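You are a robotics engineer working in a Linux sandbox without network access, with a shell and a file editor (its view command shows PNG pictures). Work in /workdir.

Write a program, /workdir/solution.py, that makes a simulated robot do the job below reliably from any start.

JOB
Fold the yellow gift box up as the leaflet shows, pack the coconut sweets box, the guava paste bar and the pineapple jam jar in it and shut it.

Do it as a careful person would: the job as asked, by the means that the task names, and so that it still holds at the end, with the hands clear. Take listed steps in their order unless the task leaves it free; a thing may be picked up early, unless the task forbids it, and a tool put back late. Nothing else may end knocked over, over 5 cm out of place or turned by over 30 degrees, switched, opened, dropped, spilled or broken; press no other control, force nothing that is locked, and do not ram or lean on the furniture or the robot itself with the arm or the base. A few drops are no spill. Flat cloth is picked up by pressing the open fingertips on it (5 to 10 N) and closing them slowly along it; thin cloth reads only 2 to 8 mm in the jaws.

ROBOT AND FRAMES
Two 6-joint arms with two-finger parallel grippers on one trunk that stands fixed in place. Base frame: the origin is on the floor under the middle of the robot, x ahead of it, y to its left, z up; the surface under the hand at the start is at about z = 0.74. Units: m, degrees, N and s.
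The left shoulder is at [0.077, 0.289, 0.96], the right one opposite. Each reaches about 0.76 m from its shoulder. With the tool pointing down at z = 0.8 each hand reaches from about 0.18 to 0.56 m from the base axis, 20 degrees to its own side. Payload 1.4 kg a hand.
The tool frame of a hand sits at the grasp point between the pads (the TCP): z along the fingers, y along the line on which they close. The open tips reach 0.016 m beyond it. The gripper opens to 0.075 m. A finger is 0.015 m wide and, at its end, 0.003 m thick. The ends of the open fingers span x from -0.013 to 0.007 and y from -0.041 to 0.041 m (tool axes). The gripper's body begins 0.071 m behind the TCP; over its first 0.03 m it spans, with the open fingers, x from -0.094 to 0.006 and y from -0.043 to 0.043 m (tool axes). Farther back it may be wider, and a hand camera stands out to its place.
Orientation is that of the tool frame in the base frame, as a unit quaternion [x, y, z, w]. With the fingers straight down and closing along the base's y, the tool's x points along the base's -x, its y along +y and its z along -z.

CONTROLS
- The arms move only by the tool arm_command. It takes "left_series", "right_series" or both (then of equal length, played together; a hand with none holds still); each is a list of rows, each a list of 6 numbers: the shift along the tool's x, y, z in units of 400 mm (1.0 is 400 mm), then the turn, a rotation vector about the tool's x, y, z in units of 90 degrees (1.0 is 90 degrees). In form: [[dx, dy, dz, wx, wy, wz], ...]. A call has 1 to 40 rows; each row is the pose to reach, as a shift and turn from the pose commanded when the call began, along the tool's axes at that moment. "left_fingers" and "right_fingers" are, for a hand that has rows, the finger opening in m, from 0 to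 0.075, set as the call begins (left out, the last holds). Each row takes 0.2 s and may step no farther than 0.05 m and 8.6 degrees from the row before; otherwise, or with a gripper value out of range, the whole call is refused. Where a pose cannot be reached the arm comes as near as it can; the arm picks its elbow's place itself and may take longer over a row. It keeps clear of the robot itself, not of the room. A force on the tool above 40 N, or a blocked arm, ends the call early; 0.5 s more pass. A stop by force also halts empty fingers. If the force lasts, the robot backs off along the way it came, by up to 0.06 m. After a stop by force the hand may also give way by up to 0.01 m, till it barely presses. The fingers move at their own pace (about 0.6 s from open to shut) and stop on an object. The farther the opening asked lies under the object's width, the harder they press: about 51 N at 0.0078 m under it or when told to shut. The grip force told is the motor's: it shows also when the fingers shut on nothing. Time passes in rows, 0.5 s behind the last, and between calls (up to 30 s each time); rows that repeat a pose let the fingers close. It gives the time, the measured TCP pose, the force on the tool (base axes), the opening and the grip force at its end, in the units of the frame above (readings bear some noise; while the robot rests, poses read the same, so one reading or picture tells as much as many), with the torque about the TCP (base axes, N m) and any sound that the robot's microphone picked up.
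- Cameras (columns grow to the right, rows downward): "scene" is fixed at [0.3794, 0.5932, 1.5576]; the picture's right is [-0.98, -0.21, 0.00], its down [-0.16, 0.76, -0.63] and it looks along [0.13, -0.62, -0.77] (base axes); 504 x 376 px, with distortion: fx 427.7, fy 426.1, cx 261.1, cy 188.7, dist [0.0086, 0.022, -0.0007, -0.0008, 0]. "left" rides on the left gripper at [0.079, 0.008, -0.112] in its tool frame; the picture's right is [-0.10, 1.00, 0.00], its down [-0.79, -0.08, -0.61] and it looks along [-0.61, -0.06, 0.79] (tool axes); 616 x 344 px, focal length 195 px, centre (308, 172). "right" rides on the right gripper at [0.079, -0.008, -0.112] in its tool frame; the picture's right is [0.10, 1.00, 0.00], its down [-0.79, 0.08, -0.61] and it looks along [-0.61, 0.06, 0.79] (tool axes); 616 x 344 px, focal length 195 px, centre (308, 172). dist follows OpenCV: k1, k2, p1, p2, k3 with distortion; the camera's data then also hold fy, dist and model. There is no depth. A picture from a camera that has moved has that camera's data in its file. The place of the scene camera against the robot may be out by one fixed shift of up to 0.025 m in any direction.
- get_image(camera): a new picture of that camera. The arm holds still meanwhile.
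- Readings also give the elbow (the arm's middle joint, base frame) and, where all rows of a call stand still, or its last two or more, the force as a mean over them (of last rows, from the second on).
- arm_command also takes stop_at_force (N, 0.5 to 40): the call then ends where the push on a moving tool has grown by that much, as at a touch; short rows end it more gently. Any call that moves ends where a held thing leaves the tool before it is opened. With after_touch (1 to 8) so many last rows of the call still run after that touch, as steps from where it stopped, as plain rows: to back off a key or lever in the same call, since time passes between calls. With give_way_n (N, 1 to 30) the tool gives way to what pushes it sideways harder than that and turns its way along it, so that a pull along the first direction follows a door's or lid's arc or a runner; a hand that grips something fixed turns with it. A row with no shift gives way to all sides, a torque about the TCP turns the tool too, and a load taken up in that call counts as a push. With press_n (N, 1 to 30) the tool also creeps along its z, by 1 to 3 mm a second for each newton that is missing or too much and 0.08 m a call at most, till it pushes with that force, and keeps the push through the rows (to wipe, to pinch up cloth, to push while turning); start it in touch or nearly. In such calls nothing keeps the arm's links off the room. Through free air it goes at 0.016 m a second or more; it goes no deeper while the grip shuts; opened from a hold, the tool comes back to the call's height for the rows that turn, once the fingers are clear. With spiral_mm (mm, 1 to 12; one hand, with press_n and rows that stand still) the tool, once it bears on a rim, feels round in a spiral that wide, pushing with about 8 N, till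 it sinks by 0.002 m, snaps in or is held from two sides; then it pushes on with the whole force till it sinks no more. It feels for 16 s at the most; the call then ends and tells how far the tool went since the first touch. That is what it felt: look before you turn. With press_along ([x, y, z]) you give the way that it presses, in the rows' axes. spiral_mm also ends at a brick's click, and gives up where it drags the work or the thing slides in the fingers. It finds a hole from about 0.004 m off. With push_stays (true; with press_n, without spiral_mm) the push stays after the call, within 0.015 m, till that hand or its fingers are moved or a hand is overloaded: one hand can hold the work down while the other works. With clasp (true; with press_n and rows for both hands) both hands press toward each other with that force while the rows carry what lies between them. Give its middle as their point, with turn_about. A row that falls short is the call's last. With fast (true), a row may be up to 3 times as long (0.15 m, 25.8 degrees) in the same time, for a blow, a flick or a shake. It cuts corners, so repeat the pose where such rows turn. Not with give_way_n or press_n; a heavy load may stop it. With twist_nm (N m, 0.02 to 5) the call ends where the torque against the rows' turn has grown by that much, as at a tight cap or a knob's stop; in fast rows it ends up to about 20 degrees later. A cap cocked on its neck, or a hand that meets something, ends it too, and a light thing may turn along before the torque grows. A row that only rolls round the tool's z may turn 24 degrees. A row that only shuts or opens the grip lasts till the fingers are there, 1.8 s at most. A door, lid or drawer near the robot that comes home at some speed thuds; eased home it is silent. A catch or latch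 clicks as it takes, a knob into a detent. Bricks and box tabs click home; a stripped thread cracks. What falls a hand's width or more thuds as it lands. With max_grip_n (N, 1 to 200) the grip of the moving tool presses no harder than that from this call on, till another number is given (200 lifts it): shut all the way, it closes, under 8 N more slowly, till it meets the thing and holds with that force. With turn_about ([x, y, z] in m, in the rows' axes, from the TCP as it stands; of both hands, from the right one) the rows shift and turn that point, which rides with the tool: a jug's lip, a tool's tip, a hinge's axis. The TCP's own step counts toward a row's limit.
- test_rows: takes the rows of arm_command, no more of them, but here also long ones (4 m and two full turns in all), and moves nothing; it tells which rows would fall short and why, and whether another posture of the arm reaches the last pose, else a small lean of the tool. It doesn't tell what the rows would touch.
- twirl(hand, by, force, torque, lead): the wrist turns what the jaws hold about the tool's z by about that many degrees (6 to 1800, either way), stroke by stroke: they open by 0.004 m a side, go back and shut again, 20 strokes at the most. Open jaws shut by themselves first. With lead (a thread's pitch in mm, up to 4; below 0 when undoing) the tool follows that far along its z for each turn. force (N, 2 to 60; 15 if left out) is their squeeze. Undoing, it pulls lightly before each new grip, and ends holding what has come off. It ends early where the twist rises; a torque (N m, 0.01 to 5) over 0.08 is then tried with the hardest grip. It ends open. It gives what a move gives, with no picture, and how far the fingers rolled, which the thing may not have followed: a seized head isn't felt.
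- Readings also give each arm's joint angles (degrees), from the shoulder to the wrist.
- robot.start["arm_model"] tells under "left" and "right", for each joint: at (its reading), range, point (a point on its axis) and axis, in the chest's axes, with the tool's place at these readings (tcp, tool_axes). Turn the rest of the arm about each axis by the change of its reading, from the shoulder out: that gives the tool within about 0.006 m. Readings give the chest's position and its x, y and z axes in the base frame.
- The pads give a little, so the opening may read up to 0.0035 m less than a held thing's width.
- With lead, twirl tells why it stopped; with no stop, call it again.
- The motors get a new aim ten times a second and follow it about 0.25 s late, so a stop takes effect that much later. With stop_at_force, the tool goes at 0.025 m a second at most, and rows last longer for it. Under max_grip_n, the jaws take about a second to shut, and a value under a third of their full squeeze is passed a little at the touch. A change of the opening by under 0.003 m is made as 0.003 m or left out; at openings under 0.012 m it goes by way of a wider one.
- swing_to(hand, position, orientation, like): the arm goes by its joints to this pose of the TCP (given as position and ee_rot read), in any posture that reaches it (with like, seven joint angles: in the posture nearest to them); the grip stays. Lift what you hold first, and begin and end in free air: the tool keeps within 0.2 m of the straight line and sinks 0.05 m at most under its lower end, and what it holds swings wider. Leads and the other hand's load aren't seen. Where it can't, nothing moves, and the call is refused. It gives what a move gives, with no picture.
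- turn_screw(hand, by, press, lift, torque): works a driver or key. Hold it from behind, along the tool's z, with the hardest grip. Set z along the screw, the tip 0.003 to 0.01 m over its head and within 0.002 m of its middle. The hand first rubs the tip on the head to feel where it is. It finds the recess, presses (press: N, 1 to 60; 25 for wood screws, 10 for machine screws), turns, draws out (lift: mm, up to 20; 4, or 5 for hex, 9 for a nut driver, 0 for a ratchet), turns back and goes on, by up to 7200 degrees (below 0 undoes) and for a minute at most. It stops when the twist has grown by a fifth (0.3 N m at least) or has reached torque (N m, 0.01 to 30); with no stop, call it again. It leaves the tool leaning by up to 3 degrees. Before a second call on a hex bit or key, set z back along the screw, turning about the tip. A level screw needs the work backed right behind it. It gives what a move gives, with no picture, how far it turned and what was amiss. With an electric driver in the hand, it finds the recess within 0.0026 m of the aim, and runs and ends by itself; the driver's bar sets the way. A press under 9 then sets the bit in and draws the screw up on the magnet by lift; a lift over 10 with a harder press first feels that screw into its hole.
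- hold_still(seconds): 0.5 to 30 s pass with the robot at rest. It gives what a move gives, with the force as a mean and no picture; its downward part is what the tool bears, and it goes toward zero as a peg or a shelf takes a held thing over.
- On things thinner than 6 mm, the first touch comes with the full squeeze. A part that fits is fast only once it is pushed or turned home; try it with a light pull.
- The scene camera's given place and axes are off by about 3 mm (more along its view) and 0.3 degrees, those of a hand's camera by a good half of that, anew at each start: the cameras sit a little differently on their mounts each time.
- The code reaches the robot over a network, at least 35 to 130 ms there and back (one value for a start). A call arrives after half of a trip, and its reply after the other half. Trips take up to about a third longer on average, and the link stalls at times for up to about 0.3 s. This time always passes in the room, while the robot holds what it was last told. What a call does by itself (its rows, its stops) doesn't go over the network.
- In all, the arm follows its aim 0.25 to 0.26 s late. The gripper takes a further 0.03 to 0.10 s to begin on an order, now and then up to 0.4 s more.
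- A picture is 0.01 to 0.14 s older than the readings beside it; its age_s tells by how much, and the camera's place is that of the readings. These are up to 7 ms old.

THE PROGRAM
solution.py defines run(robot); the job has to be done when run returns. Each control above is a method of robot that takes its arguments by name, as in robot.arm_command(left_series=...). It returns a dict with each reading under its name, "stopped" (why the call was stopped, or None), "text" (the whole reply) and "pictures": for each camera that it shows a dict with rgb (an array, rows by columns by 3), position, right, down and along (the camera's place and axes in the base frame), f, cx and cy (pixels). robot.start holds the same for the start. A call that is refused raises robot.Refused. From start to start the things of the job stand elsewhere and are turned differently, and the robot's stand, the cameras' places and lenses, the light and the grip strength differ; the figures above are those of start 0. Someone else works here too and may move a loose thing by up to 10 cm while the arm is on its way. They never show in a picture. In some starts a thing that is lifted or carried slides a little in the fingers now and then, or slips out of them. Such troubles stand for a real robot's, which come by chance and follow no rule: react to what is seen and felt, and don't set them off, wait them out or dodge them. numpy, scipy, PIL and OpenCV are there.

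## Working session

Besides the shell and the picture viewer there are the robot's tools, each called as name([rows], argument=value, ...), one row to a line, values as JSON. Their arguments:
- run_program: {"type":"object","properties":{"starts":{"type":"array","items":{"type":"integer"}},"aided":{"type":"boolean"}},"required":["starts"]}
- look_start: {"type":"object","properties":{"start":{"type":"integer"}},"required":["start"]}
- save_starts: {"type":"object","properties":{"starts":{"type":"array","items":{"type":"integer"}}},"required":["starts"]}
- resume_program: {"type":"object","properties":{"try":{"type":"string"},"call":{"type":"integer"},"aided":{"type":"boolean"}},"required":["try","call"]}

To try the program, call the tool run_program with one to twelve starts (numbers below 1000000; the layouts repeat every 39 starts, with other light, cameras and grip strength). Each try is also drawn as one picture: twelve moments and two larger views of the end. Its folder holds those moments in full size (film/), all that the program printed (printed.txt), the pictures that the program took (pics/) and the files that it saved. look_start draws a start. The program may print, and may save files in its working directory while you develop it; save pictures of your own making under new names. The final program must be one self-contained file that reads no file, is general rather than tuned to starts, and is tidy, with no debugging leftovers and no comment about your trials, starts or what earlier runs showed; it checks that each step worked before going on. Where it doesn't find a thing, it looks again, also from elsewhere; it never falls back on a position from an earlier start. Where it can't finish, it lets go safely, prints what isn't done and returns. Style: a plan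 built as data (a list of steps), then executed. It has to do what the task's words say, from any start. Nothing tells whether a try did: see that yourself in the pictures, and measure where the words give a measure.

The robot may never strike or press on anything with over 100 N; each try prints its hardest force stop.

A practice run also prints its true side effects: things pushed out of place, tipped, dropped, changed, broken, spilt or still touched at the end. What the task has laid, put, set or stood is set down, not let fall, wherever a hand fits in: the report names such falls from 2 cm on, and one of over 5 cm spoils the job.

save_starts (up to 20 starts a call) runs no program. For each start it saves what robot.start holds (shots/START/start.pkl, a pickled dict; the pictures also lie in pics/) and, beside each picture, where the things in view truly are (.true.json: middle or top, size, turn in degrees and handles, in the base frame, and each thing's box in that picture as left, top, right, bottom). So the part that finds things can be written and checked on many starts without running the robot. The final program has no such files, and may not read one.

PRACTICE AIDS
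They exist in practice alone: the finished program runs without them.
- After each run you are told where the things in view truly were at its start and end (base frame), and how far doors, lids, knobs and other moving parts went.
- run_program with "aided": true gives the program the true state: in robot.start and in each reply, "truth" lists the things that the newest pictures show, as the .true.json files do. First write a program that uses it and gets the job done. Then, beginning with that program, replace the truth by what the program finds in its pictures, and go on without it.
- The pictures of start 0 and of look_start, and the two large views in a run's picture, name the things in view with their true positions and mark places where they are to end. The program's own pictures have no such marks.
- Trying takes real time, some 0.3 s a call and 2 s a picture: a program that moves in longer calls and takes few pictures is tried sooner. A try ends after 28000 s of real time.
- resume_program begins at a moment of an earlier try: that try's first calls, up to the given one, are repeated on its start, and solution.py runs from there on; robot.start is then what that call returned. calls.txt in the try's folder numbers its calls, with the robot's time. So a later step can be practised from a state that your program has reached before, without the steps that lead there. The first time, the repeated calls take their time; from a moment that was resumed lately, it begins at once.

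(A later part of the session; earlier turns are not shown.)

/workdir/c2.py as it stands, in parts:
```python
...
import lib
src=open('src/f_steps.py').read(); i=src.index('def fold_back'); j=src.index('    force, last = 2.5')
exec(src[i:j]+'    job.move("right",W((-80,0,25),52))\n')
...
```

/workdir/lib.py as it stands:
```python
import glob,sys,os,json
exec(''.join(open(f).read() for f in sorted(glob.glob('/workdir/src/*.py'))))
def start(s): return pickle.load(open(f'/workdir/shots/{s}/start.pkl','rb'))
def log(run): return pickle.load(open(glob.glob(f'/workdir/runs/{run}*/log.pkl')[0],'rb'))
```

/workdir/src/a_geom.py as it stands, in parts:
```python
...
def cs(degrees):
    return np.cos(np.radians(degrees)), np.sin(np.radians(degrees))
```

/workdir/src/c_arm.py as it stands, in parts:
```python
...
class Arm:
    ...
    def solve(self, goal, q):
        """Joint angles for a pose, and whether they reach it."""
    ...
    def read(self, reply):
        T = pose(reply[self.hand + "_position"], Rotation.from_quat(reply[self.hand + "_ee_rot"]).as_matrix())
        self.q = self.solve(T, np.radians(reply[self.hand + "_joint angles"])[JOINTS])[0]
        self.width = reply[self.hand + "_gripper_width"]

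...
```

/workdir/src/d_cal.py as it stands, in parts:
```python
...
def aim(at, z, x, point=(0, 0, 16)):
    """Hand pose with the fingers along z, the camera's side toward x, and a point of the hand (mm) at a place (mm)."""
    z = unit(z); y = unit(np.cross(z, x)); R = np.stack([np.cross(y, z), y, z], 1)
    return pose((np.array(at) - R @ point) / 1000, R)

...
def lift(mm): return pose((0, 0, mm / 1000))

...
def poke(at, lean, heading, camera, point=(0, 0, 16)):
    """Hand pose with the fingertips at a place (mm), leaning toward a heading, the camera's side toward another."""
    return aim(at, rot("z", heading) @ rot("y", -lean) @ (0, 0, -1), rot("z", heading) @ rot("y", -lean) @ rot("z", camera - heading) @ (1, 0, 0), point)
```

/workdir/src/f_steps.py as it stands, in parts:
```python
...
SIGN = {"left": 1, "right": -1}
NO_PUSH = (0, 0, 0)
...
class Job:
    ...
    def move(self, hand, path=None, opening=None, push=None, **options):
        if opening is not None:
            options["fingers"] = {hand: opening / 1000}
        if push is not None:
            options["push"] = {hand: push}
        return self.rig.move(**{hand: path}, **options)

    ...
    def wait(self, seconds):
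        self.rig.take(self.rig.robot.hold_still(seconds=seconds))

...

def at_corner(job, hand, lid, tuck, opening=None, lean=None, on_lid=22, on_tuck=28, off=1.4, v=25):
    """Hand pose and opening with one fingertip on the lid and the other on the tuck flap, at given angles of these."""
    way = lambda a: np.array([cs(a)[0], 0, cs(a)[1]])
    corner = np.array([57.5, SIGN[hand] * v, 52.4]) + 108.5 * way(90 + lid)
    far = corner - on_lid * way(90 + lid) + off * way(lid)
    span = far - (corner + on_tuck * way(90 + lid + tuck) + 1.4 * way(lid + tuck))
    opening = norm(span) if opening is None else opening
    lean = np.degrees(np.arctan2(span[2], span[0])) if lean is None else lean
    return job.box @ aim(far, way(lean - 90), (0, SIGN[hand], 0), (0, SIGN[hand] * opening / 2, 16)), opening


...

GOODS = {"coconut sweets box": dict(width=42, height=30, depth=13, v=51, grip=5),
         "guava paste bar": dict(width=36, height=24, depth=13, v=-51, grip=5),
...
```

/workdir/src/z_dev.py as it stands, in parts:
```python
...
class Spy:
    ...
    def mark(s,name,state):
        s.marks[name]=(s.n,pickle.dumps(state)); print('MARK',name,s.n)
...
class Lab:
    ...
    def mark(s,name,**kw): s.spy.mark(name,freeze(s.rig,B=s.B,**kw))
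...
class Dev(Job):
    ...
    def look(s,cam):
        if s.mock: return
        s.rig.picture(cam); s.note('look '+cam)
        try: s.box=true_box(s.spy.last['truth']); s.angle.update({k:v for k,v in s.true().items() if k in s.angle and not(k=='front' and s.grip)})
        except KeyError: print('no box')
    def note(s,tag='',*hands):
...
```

View /workdir/runs/059_start7/film.png

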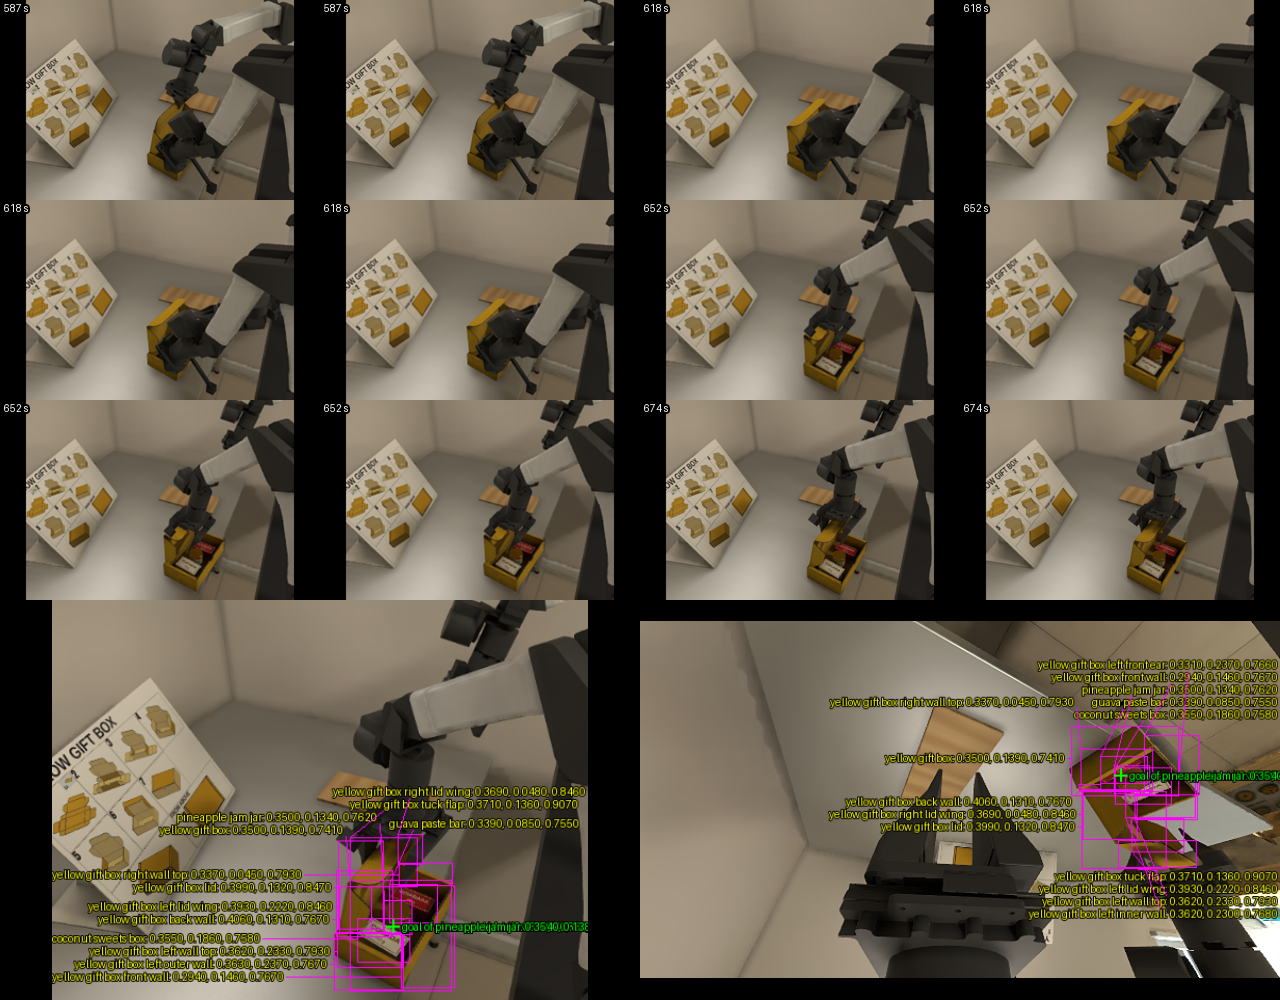

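```bash
cd /workdir; cat plan.py; cat geo.py | head -90; cat chk.py; cat b8.py
```

```text
"""offline rating of steps: rate_step(setup, step, *args)"""
from chk import *
class Paper(Job):
    def __init__(s,box,angle,grip={},at={}):
        s.box=box; s.angle=dict(angle); s.grip=dict(grip); s.T=dict(PARK); s.w={h:0 for h in HANDS}; s.states=[]; s.rig=s
        for h in grip: s.T[h]=s.at_front(h)
        s.T.update(at)
    def move(s,hand=None,path=None,opening=None,left=None,right=None,fingers={},**k):
        P={h:p for h,p in (('left',left),('right',right),(hand,path)) if p is not None}
        P={h:[p] if isinstance(p,np.ndarray) else list(p) for h,p in P.items()}
        if opening is not None: s.w[hand]=opening/1000
        s.w.update(fingers)
        for i in range(max(map(len,P.values()),default=0)):
            for h,p in P.items(): s.T[h]=p[min(i,len(p)-1)]
            s.states.append((dict(s.T),dict(s.w),s.box,dict(s.angle)))
        return True
    def note(s,*a): pass
    def look(s,*a): pass
    def wait(s,*a): pass
    def report(s,every=1,boxes=False,show=None,eye=(-.1,-.5,.45)):
        m={h:(99,) for h in HANDS}; arms=(40,); bx=1; g=40; wall=0; cache={}; hit=(30,); low=1
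        for k,(T,w,B,ang) in list(enumerate(s.states))[::every]:
            P={}
            for h in HANDS:
                key=(h,T[h].tobytes(),w[h])
                if key not in cache:
                    q,mm,j=ik(h,T[h]); cache[key]=p=arm_parts(h,q,w[h],T[h]); m[h]=min(m[h],(round(mm),'J%d@%d'%(j,k)))
                    bx=min(bx,bodyx(p)); g=min(g,dist(p,GOODS,far=.04)[0]*1000); wall=min(wall,min(apply(U,x.V)[:,1].min() for x,U in p)); low=min(low,lowest(p))
                    if boxes:
                        d=dist([x for x in p if x[0].name!='finger'],box_parts(B,ang),far=.03); hit=min(hit,(round(d[0]*1000),h[0],d[1],d[2],k))
                P[h]=cache[key]
            d=dist(P['left'],P['right'],far=.04); arms=min(arms,(round(d[0]*1000),d[1],d[2],k))
        return 'L%s R%s arms%s bx%d goods%d wall%d low%d'%(m['left'],m['right'],arms,bx*1000,g,wall*1000,(low-.74)*1000)+(' box%s'%(hit,) if boxes else '')
    def draw(s,ks,eye=(-.1,-.5,.45),f=800):
        ims=[]
        for k in ks:
            T,w,B,ang=s.states[k]; at=B[:3,3]+[0,0,.07]
            ims.append(render([(TAB,(200,200,200)),(box_parts(B,ang),(40,190,240))]+[(arm_parts(h,ik(h,T[h])[0],w[h],T[h]),(150,110,110) if h=='left' else (110,150,110)) for h in HANDS],at+B[:3,:3]@eye,at,f=f,size=(500,380)))
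        sheet(ims,n=2)
def quick(J,h,every=1):
    seen={}
    for k,(T,*_) in list(enumerate(J.states))[::every]:
        key=T[h].tobytes()
        if key not in seen:
            q,m,j=ik(h,T[h]); seen[key]=(round(m),j,k)
    return min(seen.values())
DONE=dict(front=88,back=88,lid=5,fearL=90,bearL=90,outerL=90,topL=83,innerL=97,fearR=90,bearR=90,outerR=90,topR=83,innerR=97)
"""offline collision model and viewer"""
from lib import *
from scipy.spatial import ConvexHull, cKDTree
S7=start(7); ARM={h:Arm(S7,h) for h in HANDS}
def boxpts(x,y,z): return np.array([(a,b,c) for a in x for b in y for c in z],float)
def cyl(a,b,r,n=12,r2=None):
    a,b=np.array(a,float),np.array(b,float); z=unit(b-a); x=unit(np.cross(z,[.3,.5,.81])); y=np.cross(z,x)
    t=np.linspace(0,2*np.pi,n,endpoint=False)[:,None]; ring=np.cos(t)*x+np.sin(t)*y
    return np.r_[a+ring*r,b+ring*(r2 or r)]
class Part:
    def __init__(s,name,V,gap_=.004):
        s.name=name; s.V=V; H=ConvexHull(V); s.eq=H.equations; s.tri=H.simplices; P=[V[H.vertices]]
        for t in s.tri:
            a,b,c=V[t]; n=int(max(norm(b-a),norm(c-a),norm(c-b))/gap_)+1
            i,j=np.meshgrid(np.arange(n+1),np.arange(n+1)); m=i+j<=n
            P.append(a+np.outer(i[m]/n,b-a)+np.outer(j[m]/n,c-a))
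        P=np.concatenate(P); _,k=np.unique(np.round(P/(gap_*.8)).astype(int),axis=0,return_index=True); s.P=np.r_[V[H.vertices],P[k]]
        s.eq=np.unique(np.round(s.eq,6),axis=0); s.c=V.mean(0); s.r=norm(V-s.c,axis=1).max()
    def sd(s,P): return (P@s.eq[:,:3].T+s.eq[:,3]).max(1)
SEC=[(15.5,-5,2),(0,-20,5),(-21,-42,11),(-35,-60,17),(-52,-96,24)]
def finger(sg): return [Part('finger',np.array([(x,sg*y,z) for z,x0,t in SEC[i:j] for x in (x0,6) for y in (0,t)])/1000,.002 if i==0 else .004) for i,j in ((0,3),(2,4),(3,5))]
FING={1:finger(1),-1:finger(-1)}
def hand_parts(h):
    s=1 if h=='left' else -1
    return [Part('body',boxpts((-98,6),(-43,43),(-55,-85))/1000),Part('motor',cyl((-44,0,-85),(-44,0,-135),30)/1000,.006),
      Part('stick',cyl((-20,0,-120),(85,8*s,-122),6,6)/1000),Part('camera',(boxpts((-13,13),(-13,13),(-13,13))@rot('y',-38).T+(86,8*s,-121))/1000)]
HAND={h:hand_parts(h) for h in HANDS}
def link_parts(h):
    a=ARM[h]; p=a.points; ax=a.axes; up=unit(p[5]-a.home[:3,3]+a.home[:3,0]*.044)
    p5=p[5]+ax[5]*((p[4]-p[5])@ax[5])
    L={}
    L[5]=[Part('j6',cyl(p[5]-ax[5]*.004,p5+ax[5]*.031,.031),.007)]
    d=unit(p[4]-p5)
    L[4]=[Part('j5',cyl(p5+d*.033,p5+d*.097,.031),.007),Part('j45',np.r_[cyl(p[3]-ax[3]*.034,p[3]+ax[3]*.034,.031),cyl(p5+d*.04,p5+d*.06,.031)],.007)]
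    L[3]=[Part('fore',cyl(p[3],p[2]+unit(np.cross(ax[2],p[3]-p[2]))*-.055*np.sign(np.cross(ax[2],p[3]-p[2])[2])*-1,.030),.01)]
    L[2]=[Part('upper',cyl(p[1],p[2],.032),.012)]
    return L
LINK={h:link_parts(h) for h in HANDS}
def frames(a,q):
    R,t=np.eye(3),np.zeros(3); F=[np.eye(4)]
    for i in range(6):
        pt=R@a.points[i]+t; R=R@spin(a.axes[i]*(q[i]-a.q0[i])); t=pt-R@a.points[i]; F.append(pose(t,R))
    return F
def arm_parts(h,q,w=.075,T=None):
    a=ARM[h]; out=[]
    if q is not None:
        F=frames(a,q); T=F[6]@a.home
        out+=[(p,F[k]) for k,ps in LINK[h].items() for p in ps]
    out+=[(p,T) for p in HAND[h]]+[(p,T@pose((0,sg*w/2,0))) for sg in (1,-1) for p in FING[sg]]
    return out
def dist(A,Bp,far=.06,exact=False):
    best=(far,'','')
    for p,T in A:
        c=apply(T,p.c)
        for o,U in Bp:
            if norm(c-apply(U,o.c))-p.r-o.r>best[0]: continue
            X=inv(U)@T; P=apply(X,p.P); d=max(o.sd(P).min(),-1); 
            if d>best[0]: continue
            d2=p.sd(apply(inv(X),o.P)).min(); 
            d=max(d,d2) if min(d,d2)>0 else min(d,d2)
            if exact and 0<d<best[0]: d=cKDTree(o.P).query(P)[0].min()
            if d<best[0]: best=(d,p.name,o.name)
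    return best
PANEL={n:Part(n,np.array([(*p,z) for p in P for z in (0,CARD)]),.003) for n,P in POLY.items()}
def box_parts(B,ang): return [(PANEL[n],B@T) for n,T in panel_poses(ang).items()]
def render(items,eye,at,f=900,size=(640,480),up=(0,0,1)):
    z=unit(np.array(at)-eye); x=unit(np.cross(z,up)); y=np.cross(z,x); C=inv(pose(eye,np.stack([x,y,z],1)))
    W,H=size; im=np.full((H,W,3),225,np.uint8); zb=np.zeros((H,W))
    for parts,col in items:
        for p,T in parts:
            V=apply(C@T,p.V); px=V[:,:2]/V[:,2:]*f+[W/2,H/2]; tint=.85+.3*(sum(map(ord,p.name))*7%11)/11
            for t in p.tri:
                a=px[t]; x0,y0=np.maximum(np.floor(a.min(0)),0).astype(int); x1,y1=np.minimum(np.ceil(a.max(0))+1,(W,H)).astype(int)
                if x1<=x0 or y1<=y0 or V[t,2].min()<.02: continue
                M=np.c_[a,np.ones(3)]
                if abs(np.linalg.det(M))<1e-3: continue
                gx,gy=np.meshgrid(np.arange(x0,x1),np.arange(y0,y1)); b=np.stack([gx,gy,np.ones_like(gx)],-1)@inv(M)
                iz=b@(1/V[t,2]); m=(b.min(-1)>=-1e-6)&(iz>zb[y0:y1,x0:x1])
                n=unit(np.cross(V[t[1]]-V[t[0]],V[t[2]]-V[t[0]])); sh=.45+.55*abs(n@unit([.3,.6,.74]))
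                zb[y0:y1,x0:x1][m]=iz[m]; im[y0:y1,x0:x1][m]=np.clip(np.array(col)*sh*tint,0,255)
    e=np.abs(cv2.Laplacian(zb,-1))>.004; im[e]=im[e]//2
    return im
TAB=[(Part('table',boxpts((.305,.8),(-.4,.5),(.72,.74)),.2),np.eye(4))]
def q_of(r,h): return ARM[h].solve(pose(r[h+'_position'],Rotation.from_quat(r[h+'_ee_rot']).as_matrix()),np.radians(r[h+'_joint angles'])[JOINTS])[0]
def overlay(c,Tc,parts,k=2.5):
    im=cv2.resize(c['rgb'],None,fx=k,fy=k,interpolation=cv2.INTER_CUBIC); im=(255*(im/255.)**.6).astype(np.uint8)
    for p,T in parts:
        px=(project(c,apply(inv(Tc)@T,p.V))+.5)*k-.5
        cv2.polylines(im,[cv2.convexHull(px.astype(np.float32)).round().astype(np.int32)],True,(0,255,255),1)
    return im
from geo import *
BODY=[(Part('trunk',boxpts((-.1,.160),(-.42,.42),(.3,.87)),.3),np.eye(4))]
BOARD=[(Part('goods',boxpts((.36,.65),(-.33,-.10),(.74,.79)),.05),np.eye(4))]
def BP(x,y,yaw): return on_table(x/1000,y/1000,np.radians(yaw))
def margin(h,Ts):
    r=[ik(h,T) for T in Ts]; k=int(np.argmin([x[1] for x in r])); return round(r[k][1]),'J%d@%d'%(r[k][2],k)
def lowest(parts): return min(apply(U,p.V)[:,2].min() if p.name!='finger' else 9 for p,U in parts)
def bodyx(parts):
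    V=np.concatenate([apply(U,p.P) for p,U in parts]); return V[V[:,2]<.88,0].min(initial=1)
def rate(L=None,R=None,wl=0.,wr=0.,B=None,ang=None,show=None,eye=None):
    P={};s=''
    for h,T,w in (('left',L,wl),('right',R,wr)):
        if T is None: continue
        q,m,j=ik(h,T); P[h]=arm_parts(h,q,w,T); s+='%s m%d J%d low%d bx%d '%(h[0],m,j,(lowest(P[h])-.74)*1000,bodyx(P[h])*1000)
        if ang is not None:
            d=dist([p for p in P[h] if p[0].name!='finger'],box_parts(B,ang),far=.03); s+=('[%d %s-%s] '%(d[0]*1000,d[1],d[2]) if d[1] else '')
    if len(P)==2:
        d=dist(P['left'],P['right'],far=.04); s+=('ARMS %d %s-%s'%(d[0]*1000,d[1],d[2]) if d[1] else '')
    if show is not None:
        at=B[:3,3]+[0,0,.08]
        show.append(render([(TAB,(200,200,200)),(box_parts(B,ang or {}),(40,190,240))]+[(P[h],(150,110,110) if h=='left' else (110,150,110)) for h in P],at+np.array(eye or (.7,.3,.5)),at,f=620,size=(420,330)))
    return s
def sheet(ims,name='v/a.png',n=3):
    ims=ims+[ims[0]*0]*(-len(ims)%n); cv2.imwrite(name,np.vstack([np.hstack(ims[i:i+n]) for i in range(0,len(ims),n)]))
_G=pickle.load(open('/workdir/goods.pkl','rb'))
GOODS=[(Part(n,np.concatenate([v for k,v in _G if (k=='sweets board')==(n=='board')]),.02),np.eye(4)) for n in ('board','goods')]
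def free(h,Ts,w=0):
    m=[];bx=[];g=[];lo=[]
    for T in Ts:
        q,mm,j=ik(h,T); m.append((round(mm),j))
        if q is None: return (-99,0),0,0,0
        P=arm_parts(h,q,w,T); bx.append(bodyx(P)); g.append(dist(P,GOODS,far=.04)[0]); lo.append(lowest(P)-.74)
    return min(m),round(min(bx)*1000),round(min(g)*1000),round(min(lo)*1000)
from chk import *
def state(run,n):
    Lg=log(run); e=[e for e in Lg if e['n']<=n and 'left_position' in e['r']][-1]; r=e['r']; P={}
    for h in HANDS:
        a=ARM[h]; a.errors=e['arm'][h]['errors']; a.read(r); P[h]=arm_parts(h,a.q+a.bias(a.q,e['arm'][h]['way']),r[h+'_gripper_width'])
    T={t['name'].replace('yellow gift box ',''):t for t in r['truth']}
    N={'front':'front wall','back':'back wall','lid':'lid','tuck':'tuck flap'}
    for s,w in (('L','left'),('R','right')): N.update({'fear'+s:w+' front ear','bear'+s:w+' back ear','outer'+s:w+' outer wall','top'+s:w+' wall top','inner'+s:w+' inner wall','wing'+s:w+' lid wing'})
    ang={k:T[v]['now'] for k,v in N.items() if v in T}
    return P,true_box(r['truth']),ang
if __name__=='__main__':
    ims=[]; eye=np.array(eval(sys.argv[3]),float)
    for n in eval(sys.argv[2]):
        P,B,ang=state(sys.argv[1],n); at=B[:3,3]+[0,0,.06]
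        print(n,[(h[0],round(d[0]*1000),d[1:]) for h in HANDS for d in [dist([p for p in P[h] if p[0].name!='finger'],box_parts(B,ang))]])
        ims.append(render([(TAB,(200,200,200)),(box_parts(B,ang),(40,190,240))]+[(P[h],(150,110,110) if h=='left' else (110,150,110)) for h in P],at+apply(B,eye)-B[:3,3],at,f=800,size=(500,380)))
    sheet(ims,n=2)
```

```bash
cd /workdir
python3 - <<'P'
import re
s=open('src/f_steps.py').read()
a=s.index('def at_corner'); b=s.index('GOODS = {')
s=s[:a]+'''def way(angle):
    return np.array([cs(angle)[0], 0, cs(angle)[1]])


def at_corner(job, hand, lid, tuck, opening=None, least=3, on_lid=22, on_tuck=30, off=0, v=25):
    """Hand pose and opening with one fingertip on the tuck flap and the other on the lid, at given angles of these."""
    corner = np.array([57.5, SIGN[hand] * v, 52.4]) + 108.5 * way(90 + lid)
    near = corner + on_tuck * way(90 + lid + tuck) + (1.4 + off) * way(lid + tuck)
    span = corner - on_lid * way(90 + lid) + 1.4 * way(lid) - near
    opening = norm(span) if opening is None else opening
    lean = max(least, np.degrees(np.arctan2(span[2], span[0])))
    return job.box @ aim(near, way(lean - 90), (0, SIGN[hand], 0), (0, -SIGN[hand] * opening / 2, 16)), opening


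def moment(angle, rest):
    """What a crease's spring takes to be bent to an angle (N mm)."""
    return min(3.7 * (angle - rest) + 20, 120 + .6 * angle)


def close_lid(job, hand, rest=69):
    at = lambda *a, **k: at_corner(job, hand, *a, **k)
    T = at(5, rest, 46, off=12)[0]
    job.move(hand, [lift(40) @ T, T], opening=46, hold=1)
    job.note("over", hand)
    for lid, tuck in ((7, rest), (14, 82), (22, 92), (32, 98), (40, 100)):
        arm = 30 * way(90 + lid + tuck)
        levers = np.array([arm, arm + 108.5 * way(90 + lid)])
        u, z = np.linalg.solve(np.c_[-levers[:, 2], levers[:, 0]], [moment(tuck, rest), moment(lid, 3)])
        job.move(hand, at(lid, tuck, 46)[0], step=.008, hold=1, push=job.box[:3, :3] @ (u, 0, z))
        job.note((lid, tuck, round(u, 1), round(z, 1)), hand)
    job.mark("lid_down")
    for lid, tuck in ((44, 100), (50, 106), (56, 112), (62, 112), (67, 112), (73, 112)):
        T, opening = at(lid, tuck)
        job.move(hand, T, opening=opening, step=.006, hold=1, push=(0, 0, -2.), max_grip_n=20)
        job.note((lid, tuck, round(opening)), hand)
    job.mark("entered")
    def on_lid(lid, lean, opening=62, r=86):
        return job.box @ aim(np.array([57.5, SIGN[hand] * 25, 52.4]) + r * way(90 + lid) + 1.4 * way(lid), way(lean - 90), (0, SIGN[hand], 0), (0, SIGN[hand] * opening / 2, 16))
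    job.move(hand, on_lid(75, 30), opening=62, hold=1)
    job.note("open", hand)
    job.move(hand, on_lid(90, 10), step=.006, hold=1, push=(0, 0, -4))
    job.note("shut", hand)
    job.wait(5)
    job.move(hand, lift(70) @ on_lid(90, 10), push=NO_PUSH)
    job.note("left", hand)


'''+s[b:]
open('src/f_steps.py','w').write(s)
P
cat > e32.py <<'E'
def run(robot):
    with Dev(robot,'059_start7','free') as J:
        J.move('left',J.box@poke((-50,70,230),20,0,90)); J.look('left')
        close_lid(J,'left'); J.look('left'); J.wait(20); J.note('later'); J.mark('shut')
E
./t e32.py
```

```text
resume 059_start7 303
dry ok
```

resume_program(try="059_start7", call=303, aided=true)

```text
start 7: the program ran to its end; ended at 682 s after 21 calls; force stops 0; side effects: sweets box lid is still touched; picture: runs/060_start7/film.png
truly, at the start (base frame, m): yellow gift box middle [0.481, 0.098, 0.741], turned -84.0 degrees; coconut sweets box middle [0.59, -0.188, 0.765], turned -86.0 degrees; yellow gift box inside top [0.485, 0.099, 0.743], turned -84.0 degrees; guava paste bar middle [0.505, -0.188, 0.762], turned -86.0 degrees; pineapple jam jar middle [0.423, -0.189, 0.769], turned -89.0 degrees; yellow gift box front wall middle [0.399, 0.09, 0.741], turned to 0.0 degrees (shut 90.0, open 0.0); yellow gift box left front ear middle [0.389, 0.209, 0.741], turned to -0.0 degrees (shut 90.0, open 0.0); yellow gift box right front ear middle [0.412, -0.029, 0.741], turned to -0.0 degrees (shut 90.0, open 0.0); yellow gift box left outer wall middle [0.469, 0.222, 0.741], turned to -0.0 degrees (shut 90.0, open 0.0); yellow gift box left wall top middle [0.466, 0.25, 0.741], turned to 0.0 degrees (shut 90.0, open 0.0); sweets board middle [0.505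, -0.188, 0.745], turned -89.0 degrees; yellow gift box left inner wall middle [0.463, 0.278, 0.741], turned to 0.0 degrees (shut 90.0, open 0.0); yellow gift box right inner wall middle [0.498, -0.082, 0.741], turned to 0.0 degrees (shut 90.0, open 0.0); yellow gift box right outer wall middle [0.493, -0.025, 0.741], turned to -0.0 degrees (shut 90.0, open 0.0); yellow gift box right wall top middle [0.496, -0.054, 0.741], turned to 0.0 degrees (shut 90.0, open 0.0); yellow gift box back wall middle [0.563, 0.106, 0.741], turned to -0.0 degrees (shut 90.0, open 0.0)
truly, at the end (base frame, m): yellow gift box middle [0.38, 0.13, 0.742], turned -91.0 degrees; coconut sweets box middle [0.374, 0.177, 0.758], turned 175.0 degrees; yellow gift box inside top [0.384, 0.13, 0.743], turned -91.0 degrees; guava paste bar middle [0.369, 0.076, 0.755], turned 179.0 degrees; pineapple jam jar middle [0.373, 0.125, 0.763], turned 180.0 degrees; yellow gift box tuck flap middle [0.38, 0.13, 0.899], turned to 68.9 degrees (shut 90.0, open 0.0); yellow gift box lid middle [0.418, 0.13, 0.845], turned to 15.7 degrees (shut 90.0, open 0.0); yellow gift box left lid wing middle [0.402, 0.218, 0.841], turned to 85.7 degrees (shut 90.0, open 0.0); yellow gift box left wall top middle [0.381, 0.226, 0.793], turned to 83.7 degrees (shut 90.0, open 0.0); yellow gift box right lid wing middle [0.398, 0.042, 0.841], turned to 88.4 degrees (shut 90.0, open 0.0); yellow gift box left inner wall middle [0.381, 0.222, 0.769], turned to 95.4 degrees (shut 90.0, open 0.0); yellow gift box back wall middle [0.435, 0.129, 0.768], turned to 91.5 degrees (shut 90.0, open 0.0); yellow gift box front wall middle [0.323, 0.132, 0.767], turned to 89.7 degrees (shut 90.0, open 0.0); yellow gift box left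 outer wall middle [0.382, 0.229, 0.767], turned to 89.5 degrees (shut 90.0, open 0.0); yellow gift box right wall top middle [0.377, 0.035, 0.793], turned to 80.8 degrees (shut 90.0, open 0.0); yellow gift box right inner wall middle [0.378, 0.039, 0.769], turned to 98.3 degrees (shut 90.0, open 0.0)
truly, parts that move: yellow gift box front wall turns from 90 (shut) to 0 (open) degrees: 0 at the start, 0 to 89.7 on the way, 89.7 at the end; yellow gift box left front ear turns from 90 (shut) to 0 (open) degrees: -0 at the start, -0 to 89.5 on the way, 89.5 at the end; yellow gift box right front ear turns from 90 (shut) to 0 (open) degrees: -0 at the start, -0 to 89.5 on the way, 89.5 at the end; yellow gift box left outer wall turns from 90 (shut) to 0 (open) degrees: -0 at the start, -0 to 89.6 on the way, 89.5 at the end; yellow gift box left wall top turns from 90 (shut) to 0 (open) degrees: 0 at the start, 0 to 83.8 on the way, 83.7 at the end; yellow gift box left inner wall turns from 90 (shut) to 0 (open) degrees: 0 at the start, 0 to 96.7 on the way, 95.4 at the end; yellow gift box right inner wall turns from 90 (shut) to 0 (open) degrees: 0 at the start, 0 to 98.4 on the way, 98.3 at the end; yellow gift box right outer wall turns from 90 (shut) to 0 (open) degrees: -0 at the start, -0 to 89.5 on the way, 89.5 at the end
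 wingL=86 topR=81 innerR=98 wingR=88
308 (14, 82, np.float64(0.6), np.float64(-2.2)) l(31,24,162)e(7,-1,5)w46 box+0,+0,+0 front=90 back=89 tuck=69 outerL=90 topL=84 innerL=96 wingL=86 topR=81 innerR=98 wingR=88
309 (22, 92, np.float64(1.4), np.float64(-3.2)) l(33,23,160)e(21,-2,16)w46 box+0,+0,+0 front=90 back=89 tuck=69 outerL=90 topL=84 innerL=96 wingL=86 topR=81 innerR=98 wingR=88
310 (32, 98, np.float64(2.3), np.float64(-3.6)) l(38,23,157)e(39,-2,29)w46 box+0,+0,+0 front=90 back=89 lid=-3 tuck=69 outerL=90 topL=84 innerL=96 wingL=86 topR=81 innerR=98 wingR=88
311 (40, 100, np.float64(2.9), np.float64(-3.6)) l(37,23,153)e(47,-2,36)w46 box+0,+0,+0 front=90 back=89 lid=-2 tuck=69 outerL=90 topL=84 innerL=96 wingL=86 topR=81 innerR=98 wingR=88
MARK lid_down 311
312 (44, 100, 36) l(20,23,152)e(39,-2,41)w37 box+0,+0,+0 front=90 back=90 lid=8 tuck=70 outerL=90 topL=84 innerL=96 wingL=86 topR=81 innerR=98 wingR=88
313 (50, 106, 34) l(14,22,148)e(37,-3,46)w34 box+0,+0,+0 front=90 back=91 lid=12 tuck=72 outerL=90 topL=84 innerL=96 wingL=86 topR=81 innerR=98 wingR=88
314 (56, 112, 32) l(10,21,145)e(37,-4,52)w32 box+0,+0,+0 front=90 back=91 lid=15 tuck=72 outerL=90 topL=84 innerL=96 wingL=86 topR=81 innerR=98 wingR=88
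315 (62, 112, 32) l(10,20,141)e(41,-5,57)w32 box+0,+0,+0 front=90 back=91 lid=15 tuck=75 outerL=90 topL=84 innerL=96 wingL=86 topR=81 innerR=98 wingR=88
316 (67, 112, 32) l(8,20,138)e(41,-5,62)w32 box+0,+0,+0 front=90 back=91 lid=17 tuck=77 outerL=90 topL=84 innerL=96 wingL=86 topR=81 innerR=98 wingR=88
317 (73, 112, 32) l(2,20,133)e(37,-5,66)w33 box+0,+0,+0 front=90 back=91 lid=21 tuck=80 outerL=90 topL=84 innerL=96 wingL=86 topR=81 innerR=98 wingR=88
MARK entered 317
318 open l(15,18,133)e(67,-7,72)w63 box+0,+0,+0 front=90 back=90 lid=8 tuck=80 outerL=90 topL=84 innerL=96 wingL=86 topR=81 innerR=98 wingR=88
  ! 319 stopped in row 6 (left hand): the arm was blocked (hand on something outside); the command []
320 shut l(59,20,141)e(0,0,0)w62 box+3,+0,+0 front=90 back=89 lid=6 tuck=69 outerL=90 topL=84 innerL=96 wingL=86 topR=81 innerR=98 wingR=88
322 left l(-36,23,132)e(23,-2,13)w62 box-25,+4,+7 front=90 back=92 lid=20 tuck=69 outerL=90 topL=84 innerL=95 wingL=86 topR=81 innerR=98 wingR=88
323 look left box-38,+5,+8 front=90 back=92 lid=17 tuck=69 outerL=90 topL=84 innerL=95 wingL=86 topR=81 innerR=98 wingR=88
324 later box-6,+0,+1 front=90 back=92 lid=16 tuck=69 outerL=90 topL=84 innerL=95 wingL=86 outerR=90 topR=81 innerR=98 wingR=88
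MARK shut 324
```

```bash
cd /workdir; python3 - <<'P'
s=open('src/f_steps.py').read()
s=s.replace('''def close_lid(job, hand, rest=69):
    at = lambda *a, **k: at_corner(job, hand, *a, **k)
    T = at(5, rest, 46, off=12)[0]''','''def close_lid(job, hand):
    at = lambda *a, **k: at_corner(job, hand, *a, **k)
    start, rest = job.angle["lid"], job.angle["tuck"]
    T = at(start, rest, 46, off=12)[0]''')
s=s.replace("((7, rest), (14, 82), (22, 92), (32, 98), (40, 100))","((start, rest), (start + 6, 82), (start + 16, 92), (28, 98), (38, 100))")
s=s.replace("moment(lid, 3)","moment(lid, start)").replace("job.note((lid, tuck, round(u, 1), round(z, 1)), hand)","job.note('%d %d %.1f %.1f' % (lid, tuck, u, z), hand)")
s=s.replace("on_tuck=30, off=0, v=25","on_tuck=29, off=0, v=25")
open('src/f_steps.py','w').write(s)
P
./t e32.py
```

```text
resume 059_start7 303
FAIL Trouble("the left arm can't reach [0.487 0.139 0.981] [ 26.  49.  35.  93.  90. -75.]")
    898 run close_lid(J,'left'); J.look('left'); J.wait(20); J.note('later'); J.mark('shut')
    731 close_lid job.move(hand, [lift(40) @ T, T], opening=46, hold=1)
```

resume_program(try="059_start7", call=303, aided=true)

```text
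start 7: the program crashed; ended at 631 s after 2 calls; force stops 0; side effects: none; picture: runs/061_start7/film.png
truly, at the start (base frame, m): yellow gift box middle [0.481, 0.098, 0.741], turned -84.0 degrees; coconut sweets box middle [0.59, -0.188, 0.765], turned -86.0 degrees; yellow gift box inside top [0.485, 0.099, 0.743], turned -84.0 degrees; guava paste bar middle [0.505, -0.188, 0.762], turned -86.0 degrees; pineapple jam jar middle [0.423, -0.189, 0.769], turned -89.0 degrees; yellow gift box front wall middle [0.399, 0.09, 0.741], turned to 0.0 degrees (shut 90.0, open 0.0); yellow gift box left front ear middle [0.389, 0.209, 0.741], turned to -0.0 degrees (shut 90.0, open 0.0); yellow gift box right front ear middle [0.412, -0.029, 0.741], turned to -0.0 degrees (shut 90.0, open 0.0); yellow gift box left outer wall middle [0.469, 0.222, 0.741], turned to -0.0 degrees (shut 90.0, open 0.0); yellow gift box left wall top middle [0.466, 0.25, 0.741], turned to 0.0 degrees (shut 90.0, open 0.0); sweets board middle [0.505, -0.188, 0.745], turned -89.0 degrees; yellow gift box left inner wall middle [0.463, 0.278, 0.741], turned to 0.0 degrees (shut 90.0, open 0.0); yellow gift box right inner wall middle [0.498, -0.082, 0.741], turned to 0.0 degrees (shut 90.0, open 0.0); yellow gift box right outer wall middle [0.493, -0.025, 0.741], turned to -0.0 degrees (shut 90.0, open 0.0); yellow gift box right wall top middle [0.496, -0.054, 0.741], turned to 0.0 degrees (shut 90.0, open 0.0); yellow gift box back wall middle [0.563, 0.106, 0.741], turned to -0.0 degrees (shut 90.0, open 0.0)
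truly, at the end (base frame, m): yellow gift box middle [0.424, 0.124, 0.741], turned -100.0 degrees; coconut sweets box middle [0.427, 0.171, 0.758], turned 166.0 degrees; yellow gift box inside top [0.428, 0.124, 0.743], turned -100.0 degrees; guava paste bar middle [0.406, 0.073, 0.755], turned 170.0 degrees; pineapple jam jar middle [0.418, 0.121, 0.762], turned 171.0 degrees; yellow gift box tuck flap middle [0.464, 0.117, 0.911], turned to 69.0 degrees (shut 90.0, open 0.0); yellow gift box left lid wing middle [0.479, 0.204, 0.85], turned to 85.8 degrees (shut 90.0, open 0.0); yellow gift box lid middle [0.482, 0.114, 0.847], turned to -1.1 degrees (shut 90.0, open 0.0); yellow gift box left wall top middle [0.44, 0.218, 0.793], turned to 83.7 degrees (shut 90.0, open 0.0); yellow gift box left inner wall middle [0.44, 0.214, 0.768], turned to 95.5 degrees (shut 90.0, open 0.0); yellow gift box left outer wall middle [0.441, 0.221, 0.767], turned to 89.5 degrees (shut 90.0, open 0.0); yellow gift box front wall middle [0.368, 0.134, 0.767], turned to 89.6 degrees (shut 90.0, open 0.0); yellow gift box right lid wing middle [0.449, 0.031, 0.85], turned to 88.4 degrees (shut 90.0, open 0.0); yellow gift box back wall middle [0.48, 0.115, 0.767], turned to 89.2 degrees (shut 90.0, open 0.0); yellow gift box right wall top middle [0.408, 0.03, 0.793], turned to 80.7 degrees (shut 90.0, open 0.0); sweets board middle [0.505, -0.188, 0.745], turned -89.0 degrees
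truly, parts that move: yellow gift box front wall turns from 90 (shut) to 0 (open) degrees: 0 at the start, 0 to 89.6 on the way, 89.6 at the end; yellow gift box left front ear turns from 90 (shut) to 0 (open) degrees: -0 at the start, -0 to 89.5 on the way, 89.5 at the end; yellow gift box right front ear turns from 90 (shut) to 0 (open) degrees: -0 at the start, -0 to -0 on the way, -0 at the end; yellow gift box left outer wall turns from 90 (shut) to 0 (open) degrees: -0 at the start, -0 to 89.5 on the way, 89.5 at the end; yellow gift box left wall top turns from 90 (shut) to 0 (open) degrees: 0 at the start, 0 to 83.7 on the way, 83.7 at the end; yellow gift box left inner wall turns from 90 (shut) to 0 (open) degrees: 0 at the start, 0 to 95.5 on the way, 95.5 at the end; yellow gift box right inner wall turns from 90 (shut) to 0 (open) degrees: 0 at the start, 0 to 0 on the way, 0 at the end; yellow gift box right outer wall turns from 90 (shut) to 0 (open) degrees: -0 at the start, -0 to -0 on the way, -0 at the end
305 look left box+0,+0,+0 front=90 back=89 tuck=69 outerL=90 topL=84 innerL=96 wingL=86 topR=81 wingR=88
Traceback (most recent call last):
  File "solution.py", line 898, in run
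    close_lid(J,'left'); J.look('left'); J.wait(20); J.note('later'); J.mark('shut')
    ~~~~~~~~~^^^^^^^^^^
  File "solution.py", line 731, in close_lid
    job.move(hand, [lift(40) @ T, T], opening=46, hold=1)
    ~~~~~~~~^^^^^^^^^^^^^^^^^^^^^^^^^^^^^^^^^^^^^^^^^^^^^
  File "solution.py", line 404, in move
    return self.rig.move(**{hand: path}, **options)
           ~~~~~~~~~~~~~^^^^^^^^^^^^^^^^^^^^^^^^^^^
  File "solution.py", line 252, in move
    plans[h] = arm.motor_path(p, np.linspace(before, arm.push, len(p) + 1)[1:])
               ~~~~~~~~~~~~~~^^^^^^^^^^^^^^^^^^^^^^^^^^^^^^^^^^^^^^^^^^^^^^^^^^
  File "solution.py", line 217, in motor_path
    raise Trouble(f"the {self.hand} arm can't reach {np.round(goal[:3, 3], 3)} {np.degrees(aim).round()}")
<run_path>.Trouble: the left arm can't reach [0.487 0.139 0.981] [ 26.  49.  35.  93.  90. -75.]
```

```bash
cd /workdir; python3 - <<'P'
s=open('src/f_steps.py').read()
s=s.replace("job.move(hand, [lift(40) @ T, T], opening=46, hold=1)","job.move(hand, [at(start, rest, 46, 20, off=45)[0], T], opening=46, hold=1)")
s=s.replace("least=3,","least=10,")
open('src/f_steps.py','w').write(s)
P
./t e32.py
```

```text
resume 059_start7 303
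dry ok
```

resume_program(try="059_start7", call=303, aided=true)

```text
start 7: the program ran to its end; ended at 683 s after 21 calls; force stops 0; side effects: none; picture: runs/062_start7/film.png
truly, at the start (base frame, m): yellow gift box middle [0.481, 0.098, 0.741], turned -84.0 degrees; coconut sweets box middle [0.59, -0.188, 0.765], turned -86.0 degrees; yellow gift box inside top [0.485, 0.099, 0.743], turned -84.0 degrees; guava paste bar middle [0.505, -0.188, 0.762], turned -86.0 degrees; pineapple jam jar middle [0.423, -0.189, 0.769], turned -89.0 degrees; yellow gift box front wall middle [0.399, 0.09, 0.741], turned to 0.0 degrees (shut 90.0, open 0.0); yellow gift box left front ear middle [0.389, 0.209, 0.741], turned to -0.0 degrees (shut 90.0, open 0.0); yellow gift box right front ear middle [0.412, -0.029, 0.741], turned to -0.0 degrees (shut 90.0, open 0.0); yellow gift box left outer wall middle [0.469, 0.222, 0.741], turned to -0.0 degrees (shut 90.0, open 0.0); yellow gift box left wall top middle [0.466, 0.25, 0.741], turned to 0.0 degrees (shut 90.0, open 0.0); sweets board middle [0.505, -0.188, 0.745], turned -89.0 degrees; yellow gift box left inner wall middle [0.463, 0.278, 0.741], turned to 0.0 degrees (shut 90.0, open 0.0); yellow gift box right inner wall middle [0.498, -0.082, 0.741], turned to 0.0 degrees (shut 90.0, open 0.0); yellow gift box right outer wall middle [0.493, -0.025, 0.741], turned to -0.0 degrees (shut 90.0, open 0.0); yellow gift box right wall top middle [0.496, -0.054, 0.741], turned to 0.0 degrees (shut 90.0, open 0.0); yellow gift box back wall middle [0.563, 0.106, 0.741], turned to -0.0 degrees (shut 90.0, open 0.0)
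truly, at the end (base frame, m): yellow gift box middle [0.37, 0.136, 0.741], turned -99.0 degrees; coconut sweets box middle [0.374, 0.183, 0.758], turned 167.0 degrees; yellow gift box inside top [0.374, 0.136, 0.743], turned -99.0 degrees; guava paste bar middle [0.355, 0.084, 0.755], turned 172.0 degrees; pineapple jam jar middle [0.366, 0.132, 0.762], turned 172.0 degrees; yellow gift box tuck flap middle [0.357, 0.138, 0.891], turned to 68.3 degrees (shut 90.0, open 0.0); yellow gift box lid middle [0.402, 0.131, 0.842], turned to 23.7 degrees (shut 90.0, open 0.0); yellow gift box left lid wing middle [0.398, 0.221, 0.836], turned to 85.9 degrees (shut 90.0, open 0.0); yellow gift box left wall top middle [0.385, 0.23, 0.793], turned to 83.9 degrees (shut 90.0, open 0.0); yellow gift box right lid wing middle [0.372, 0.048, 0.836], turned to 88.4 degrees (shut 90.0, open 0.0); yellow gift box front wall middle [0.314, 0.145, 0.767], turned to 89.6 degrees (shut 90.0, open 0.0); yellow gift box back wall middle [0.426, 0.128, 0.767], turned to 91.3 degrees (shut 90.0, open 0.0); yellow gift box left inner wall middle [0.384, 0.227, 0.768], turned to 95.2 degrees (shut 90.0, open 0.0); yellow gift box left outer wall middle [0.385, 0.234, 0.767], turned to 89.5 degrees (shut 90.0, open 0.0); yellow gift box right wall top middle [0.356, 0.042, 0.793], turned to 81.0 degrees (shut 90.0, open 0.0); yellow gift box right inner wall middle [0.357, 0.046, 0.769], turned to 98.1 degrees (shut 90.0, open 0.0)
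truly, parts that move: yellow gift box front wall turns from 90 (shut) to 0 (open) degrees: 0 at the start, 0 to 89.6 on the way, 89.6 at the end; yellow gift box left front ear turns from 90 (shut) to 0 (open) degrees: -0 at the start, -0 to 89.5 on the way, 89.5 at the end; yellow gift box right front ear turns from 90 (shut) to 0 (open) degrees: -0 at the start, -0 to -0 on the way, -0 at the end; yellow gift box left outer wall turns from 90 (shut) to 0 (open) degrees: -0 at the start, -0 to 89.5 on the way, 89.5 at the end; yellow gift box left wall top turns from 90 (shut) to 0 (open) degrees: 0 at the start, 0 to 83.9 on the way, 83.9 at the end; yellow gift box left inner wall turns from 90 (shut) to 0 (open) degrees: 0 at the start, 0 to 95.5 on the way, 95.2 at the end; yellow gift box right inner wall turns from 90 (shut) to 0 (open) degrees: 0 at the start, 0 to 98.4 on the way, 98.1 at the end; yellow gift box right outer wall turns from 90 (shut) to 0 (open) degrees: -0 at the start, -0 to 89.5 on the way, 89.5 at the end
1 69 -0.0 -0.7 l(52,26,176)e(-3,1,-1)w46 box+0,+0,+0 front=90 back=89 tuck=77 outerL=90 topL=84 innerL=96 wingL=86 topR=81 innerR=98 wingR=88
308 4 82 0.4 -2.3 l(41,26,164)e(-1,1,-3)w46 box+0,+0,+0 front=90 back=90 lid=4 tuck=91 outerL=90 topL=84 innerL=96 wingL=86 topR=81 innerR=98 wingR=88
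309 14 92 1.1 -3.3 l(28,25,154)e(3,0,0)w46 box+0,+0,+0 front=90 back=91 lid=10 tuck=101 outerL=90 topL=84 innerL=96 wingL=86 topR=81 innerR=98 wingR=88
310 28 98 2.0 -3.8 l(18,24,141)e(13,-1,4)w46 box+0,+0,+0 front=90 back=92 lid=9 tuck=96 outerL=90 topL=84 innerL=96 wingL=86 topR=81 innerR=98 wingR=88
311 38 100 2.8 -3.6 l(11,21,128)e(18,-4,7)w46 box-11,+0,+1 front=90 back=92 lid=7 tuck=70 outerL=90 topL=84 innerL=96 wingL=86 topR=81 innerR=98 wingR=88
MARK lid_down 311
312 (44, 100, 35) l(3,20,124)e(22,-5,12)w39 box-12,+1,+0 front=90 back=92 lid=14 tuck=68 outerL=90 topL=84 innerL=96 wingL=86 topR=81 innerR=98 wingR=88
313 (50, 106, 33) l(-8,20,118)e(16,-5,16)w39 box-13,+1,+1 front=90 back=92 lid=22 tuck=68 outerL=90 topL=84 innerL=96 wingL=86 topR=81 innerR=98 wingR=88
314 (56, 112, 31) l(-16,20,111)e(11,-5,17)w39 box-13,+1,+1 front=90 back=92 lid=30 tuck=68 outerL=90 topL=84 innerL=96 wingL=86 topR=81 innerR=98 wingR=88
  ! 315 stopped in row 3 (left hand): the held thing left the tool; the commanded pose is now the  []
316 (62, 112, 31) l(-14,21,101)e(0,0,0)w31 box-14,+1,+1 front=90 back=92 lid=37 tuck=52 outerL=90 topL=84 innerL=95 wingL=86 topR=81 innerR=98 wingR=88
317 (67, 112, 31) l(-21,20,90)e(12,-5,14)w32 box-15,+1,+1 front=90 back=92 lid=43 tuck=52 outerL=90 topL=84 innerL=95 wingL=86 topR=81 innerR=98 wingR=88
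318 (73, 112, 31) l(-26,21,81)e(9,-4,14)w32 box-15,+1,+1 front=90 back=92 lid=51 tuck=50 outerL=90 topL=84 innerL=95 wingL=87 topR=81 innerR=98 wingR=88
MARK entered 318
319 open l(-36,19,75)e(16,-6,14)w63 box-15,+1,+1 front=90 back=92 lid=49 tuck=53 outerL=90 topL=84 innerL=95 wingL=87 topR=81 innerR=98 wingR=88
320 shut l(-16,19,70)e(43,-6,22)w62 box-16,+1,+1 front=90 back=92 lid=35 tuck=81 outerL=90 topL=84 innerL=95 wingL=86 topR=81 innerR=98 wingR=88
322 left l(-53,22,121)e(6,-3,2)w61 box-54,+11,+1 front=90 back=91 lid=24 tuck=68 outerL=90 topL=84 innerL=95 wingL=86 topR=81 innerR=98 wingR=88
323 look left box-53,+11,+1 front=90 back=91 lid=24 tuck=68 outerL=90 topL=84 innerL=95 wingL=86 outerR=90 topR=81 wingR=88
324 later box+0,+0,+0 front=90 back=91 lid=24 tuck=68 outerL=90 topL=84 innerL=95 wingL=86 outerR=90 topR=81 wingR=88
MARK shut 324
```

```bash
cd /workdir; python3 b8.py 062_start7 "(308,309,310,311,314,318)" "(0.0,.55,.08)"
```

```text
308 [('l', 60, ('', '')), ('r', 60, ('', ''))]
309 [('l', 60, ('', '')), ('r', 60, ('', ''))]
310 [('l', 55, ('body', 'tuck')), ('r', 60, ('', ''))]
311 [('l', 23, ('body', 'tuck')), ('r', 60, ('', ''))]
314 [('l', 22, ('body', 'tuck')), ('r', 60, ('', ''))]
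318 [('l', 2, ('body', 'tuck')), ('r', 60, ('', ''))]
```

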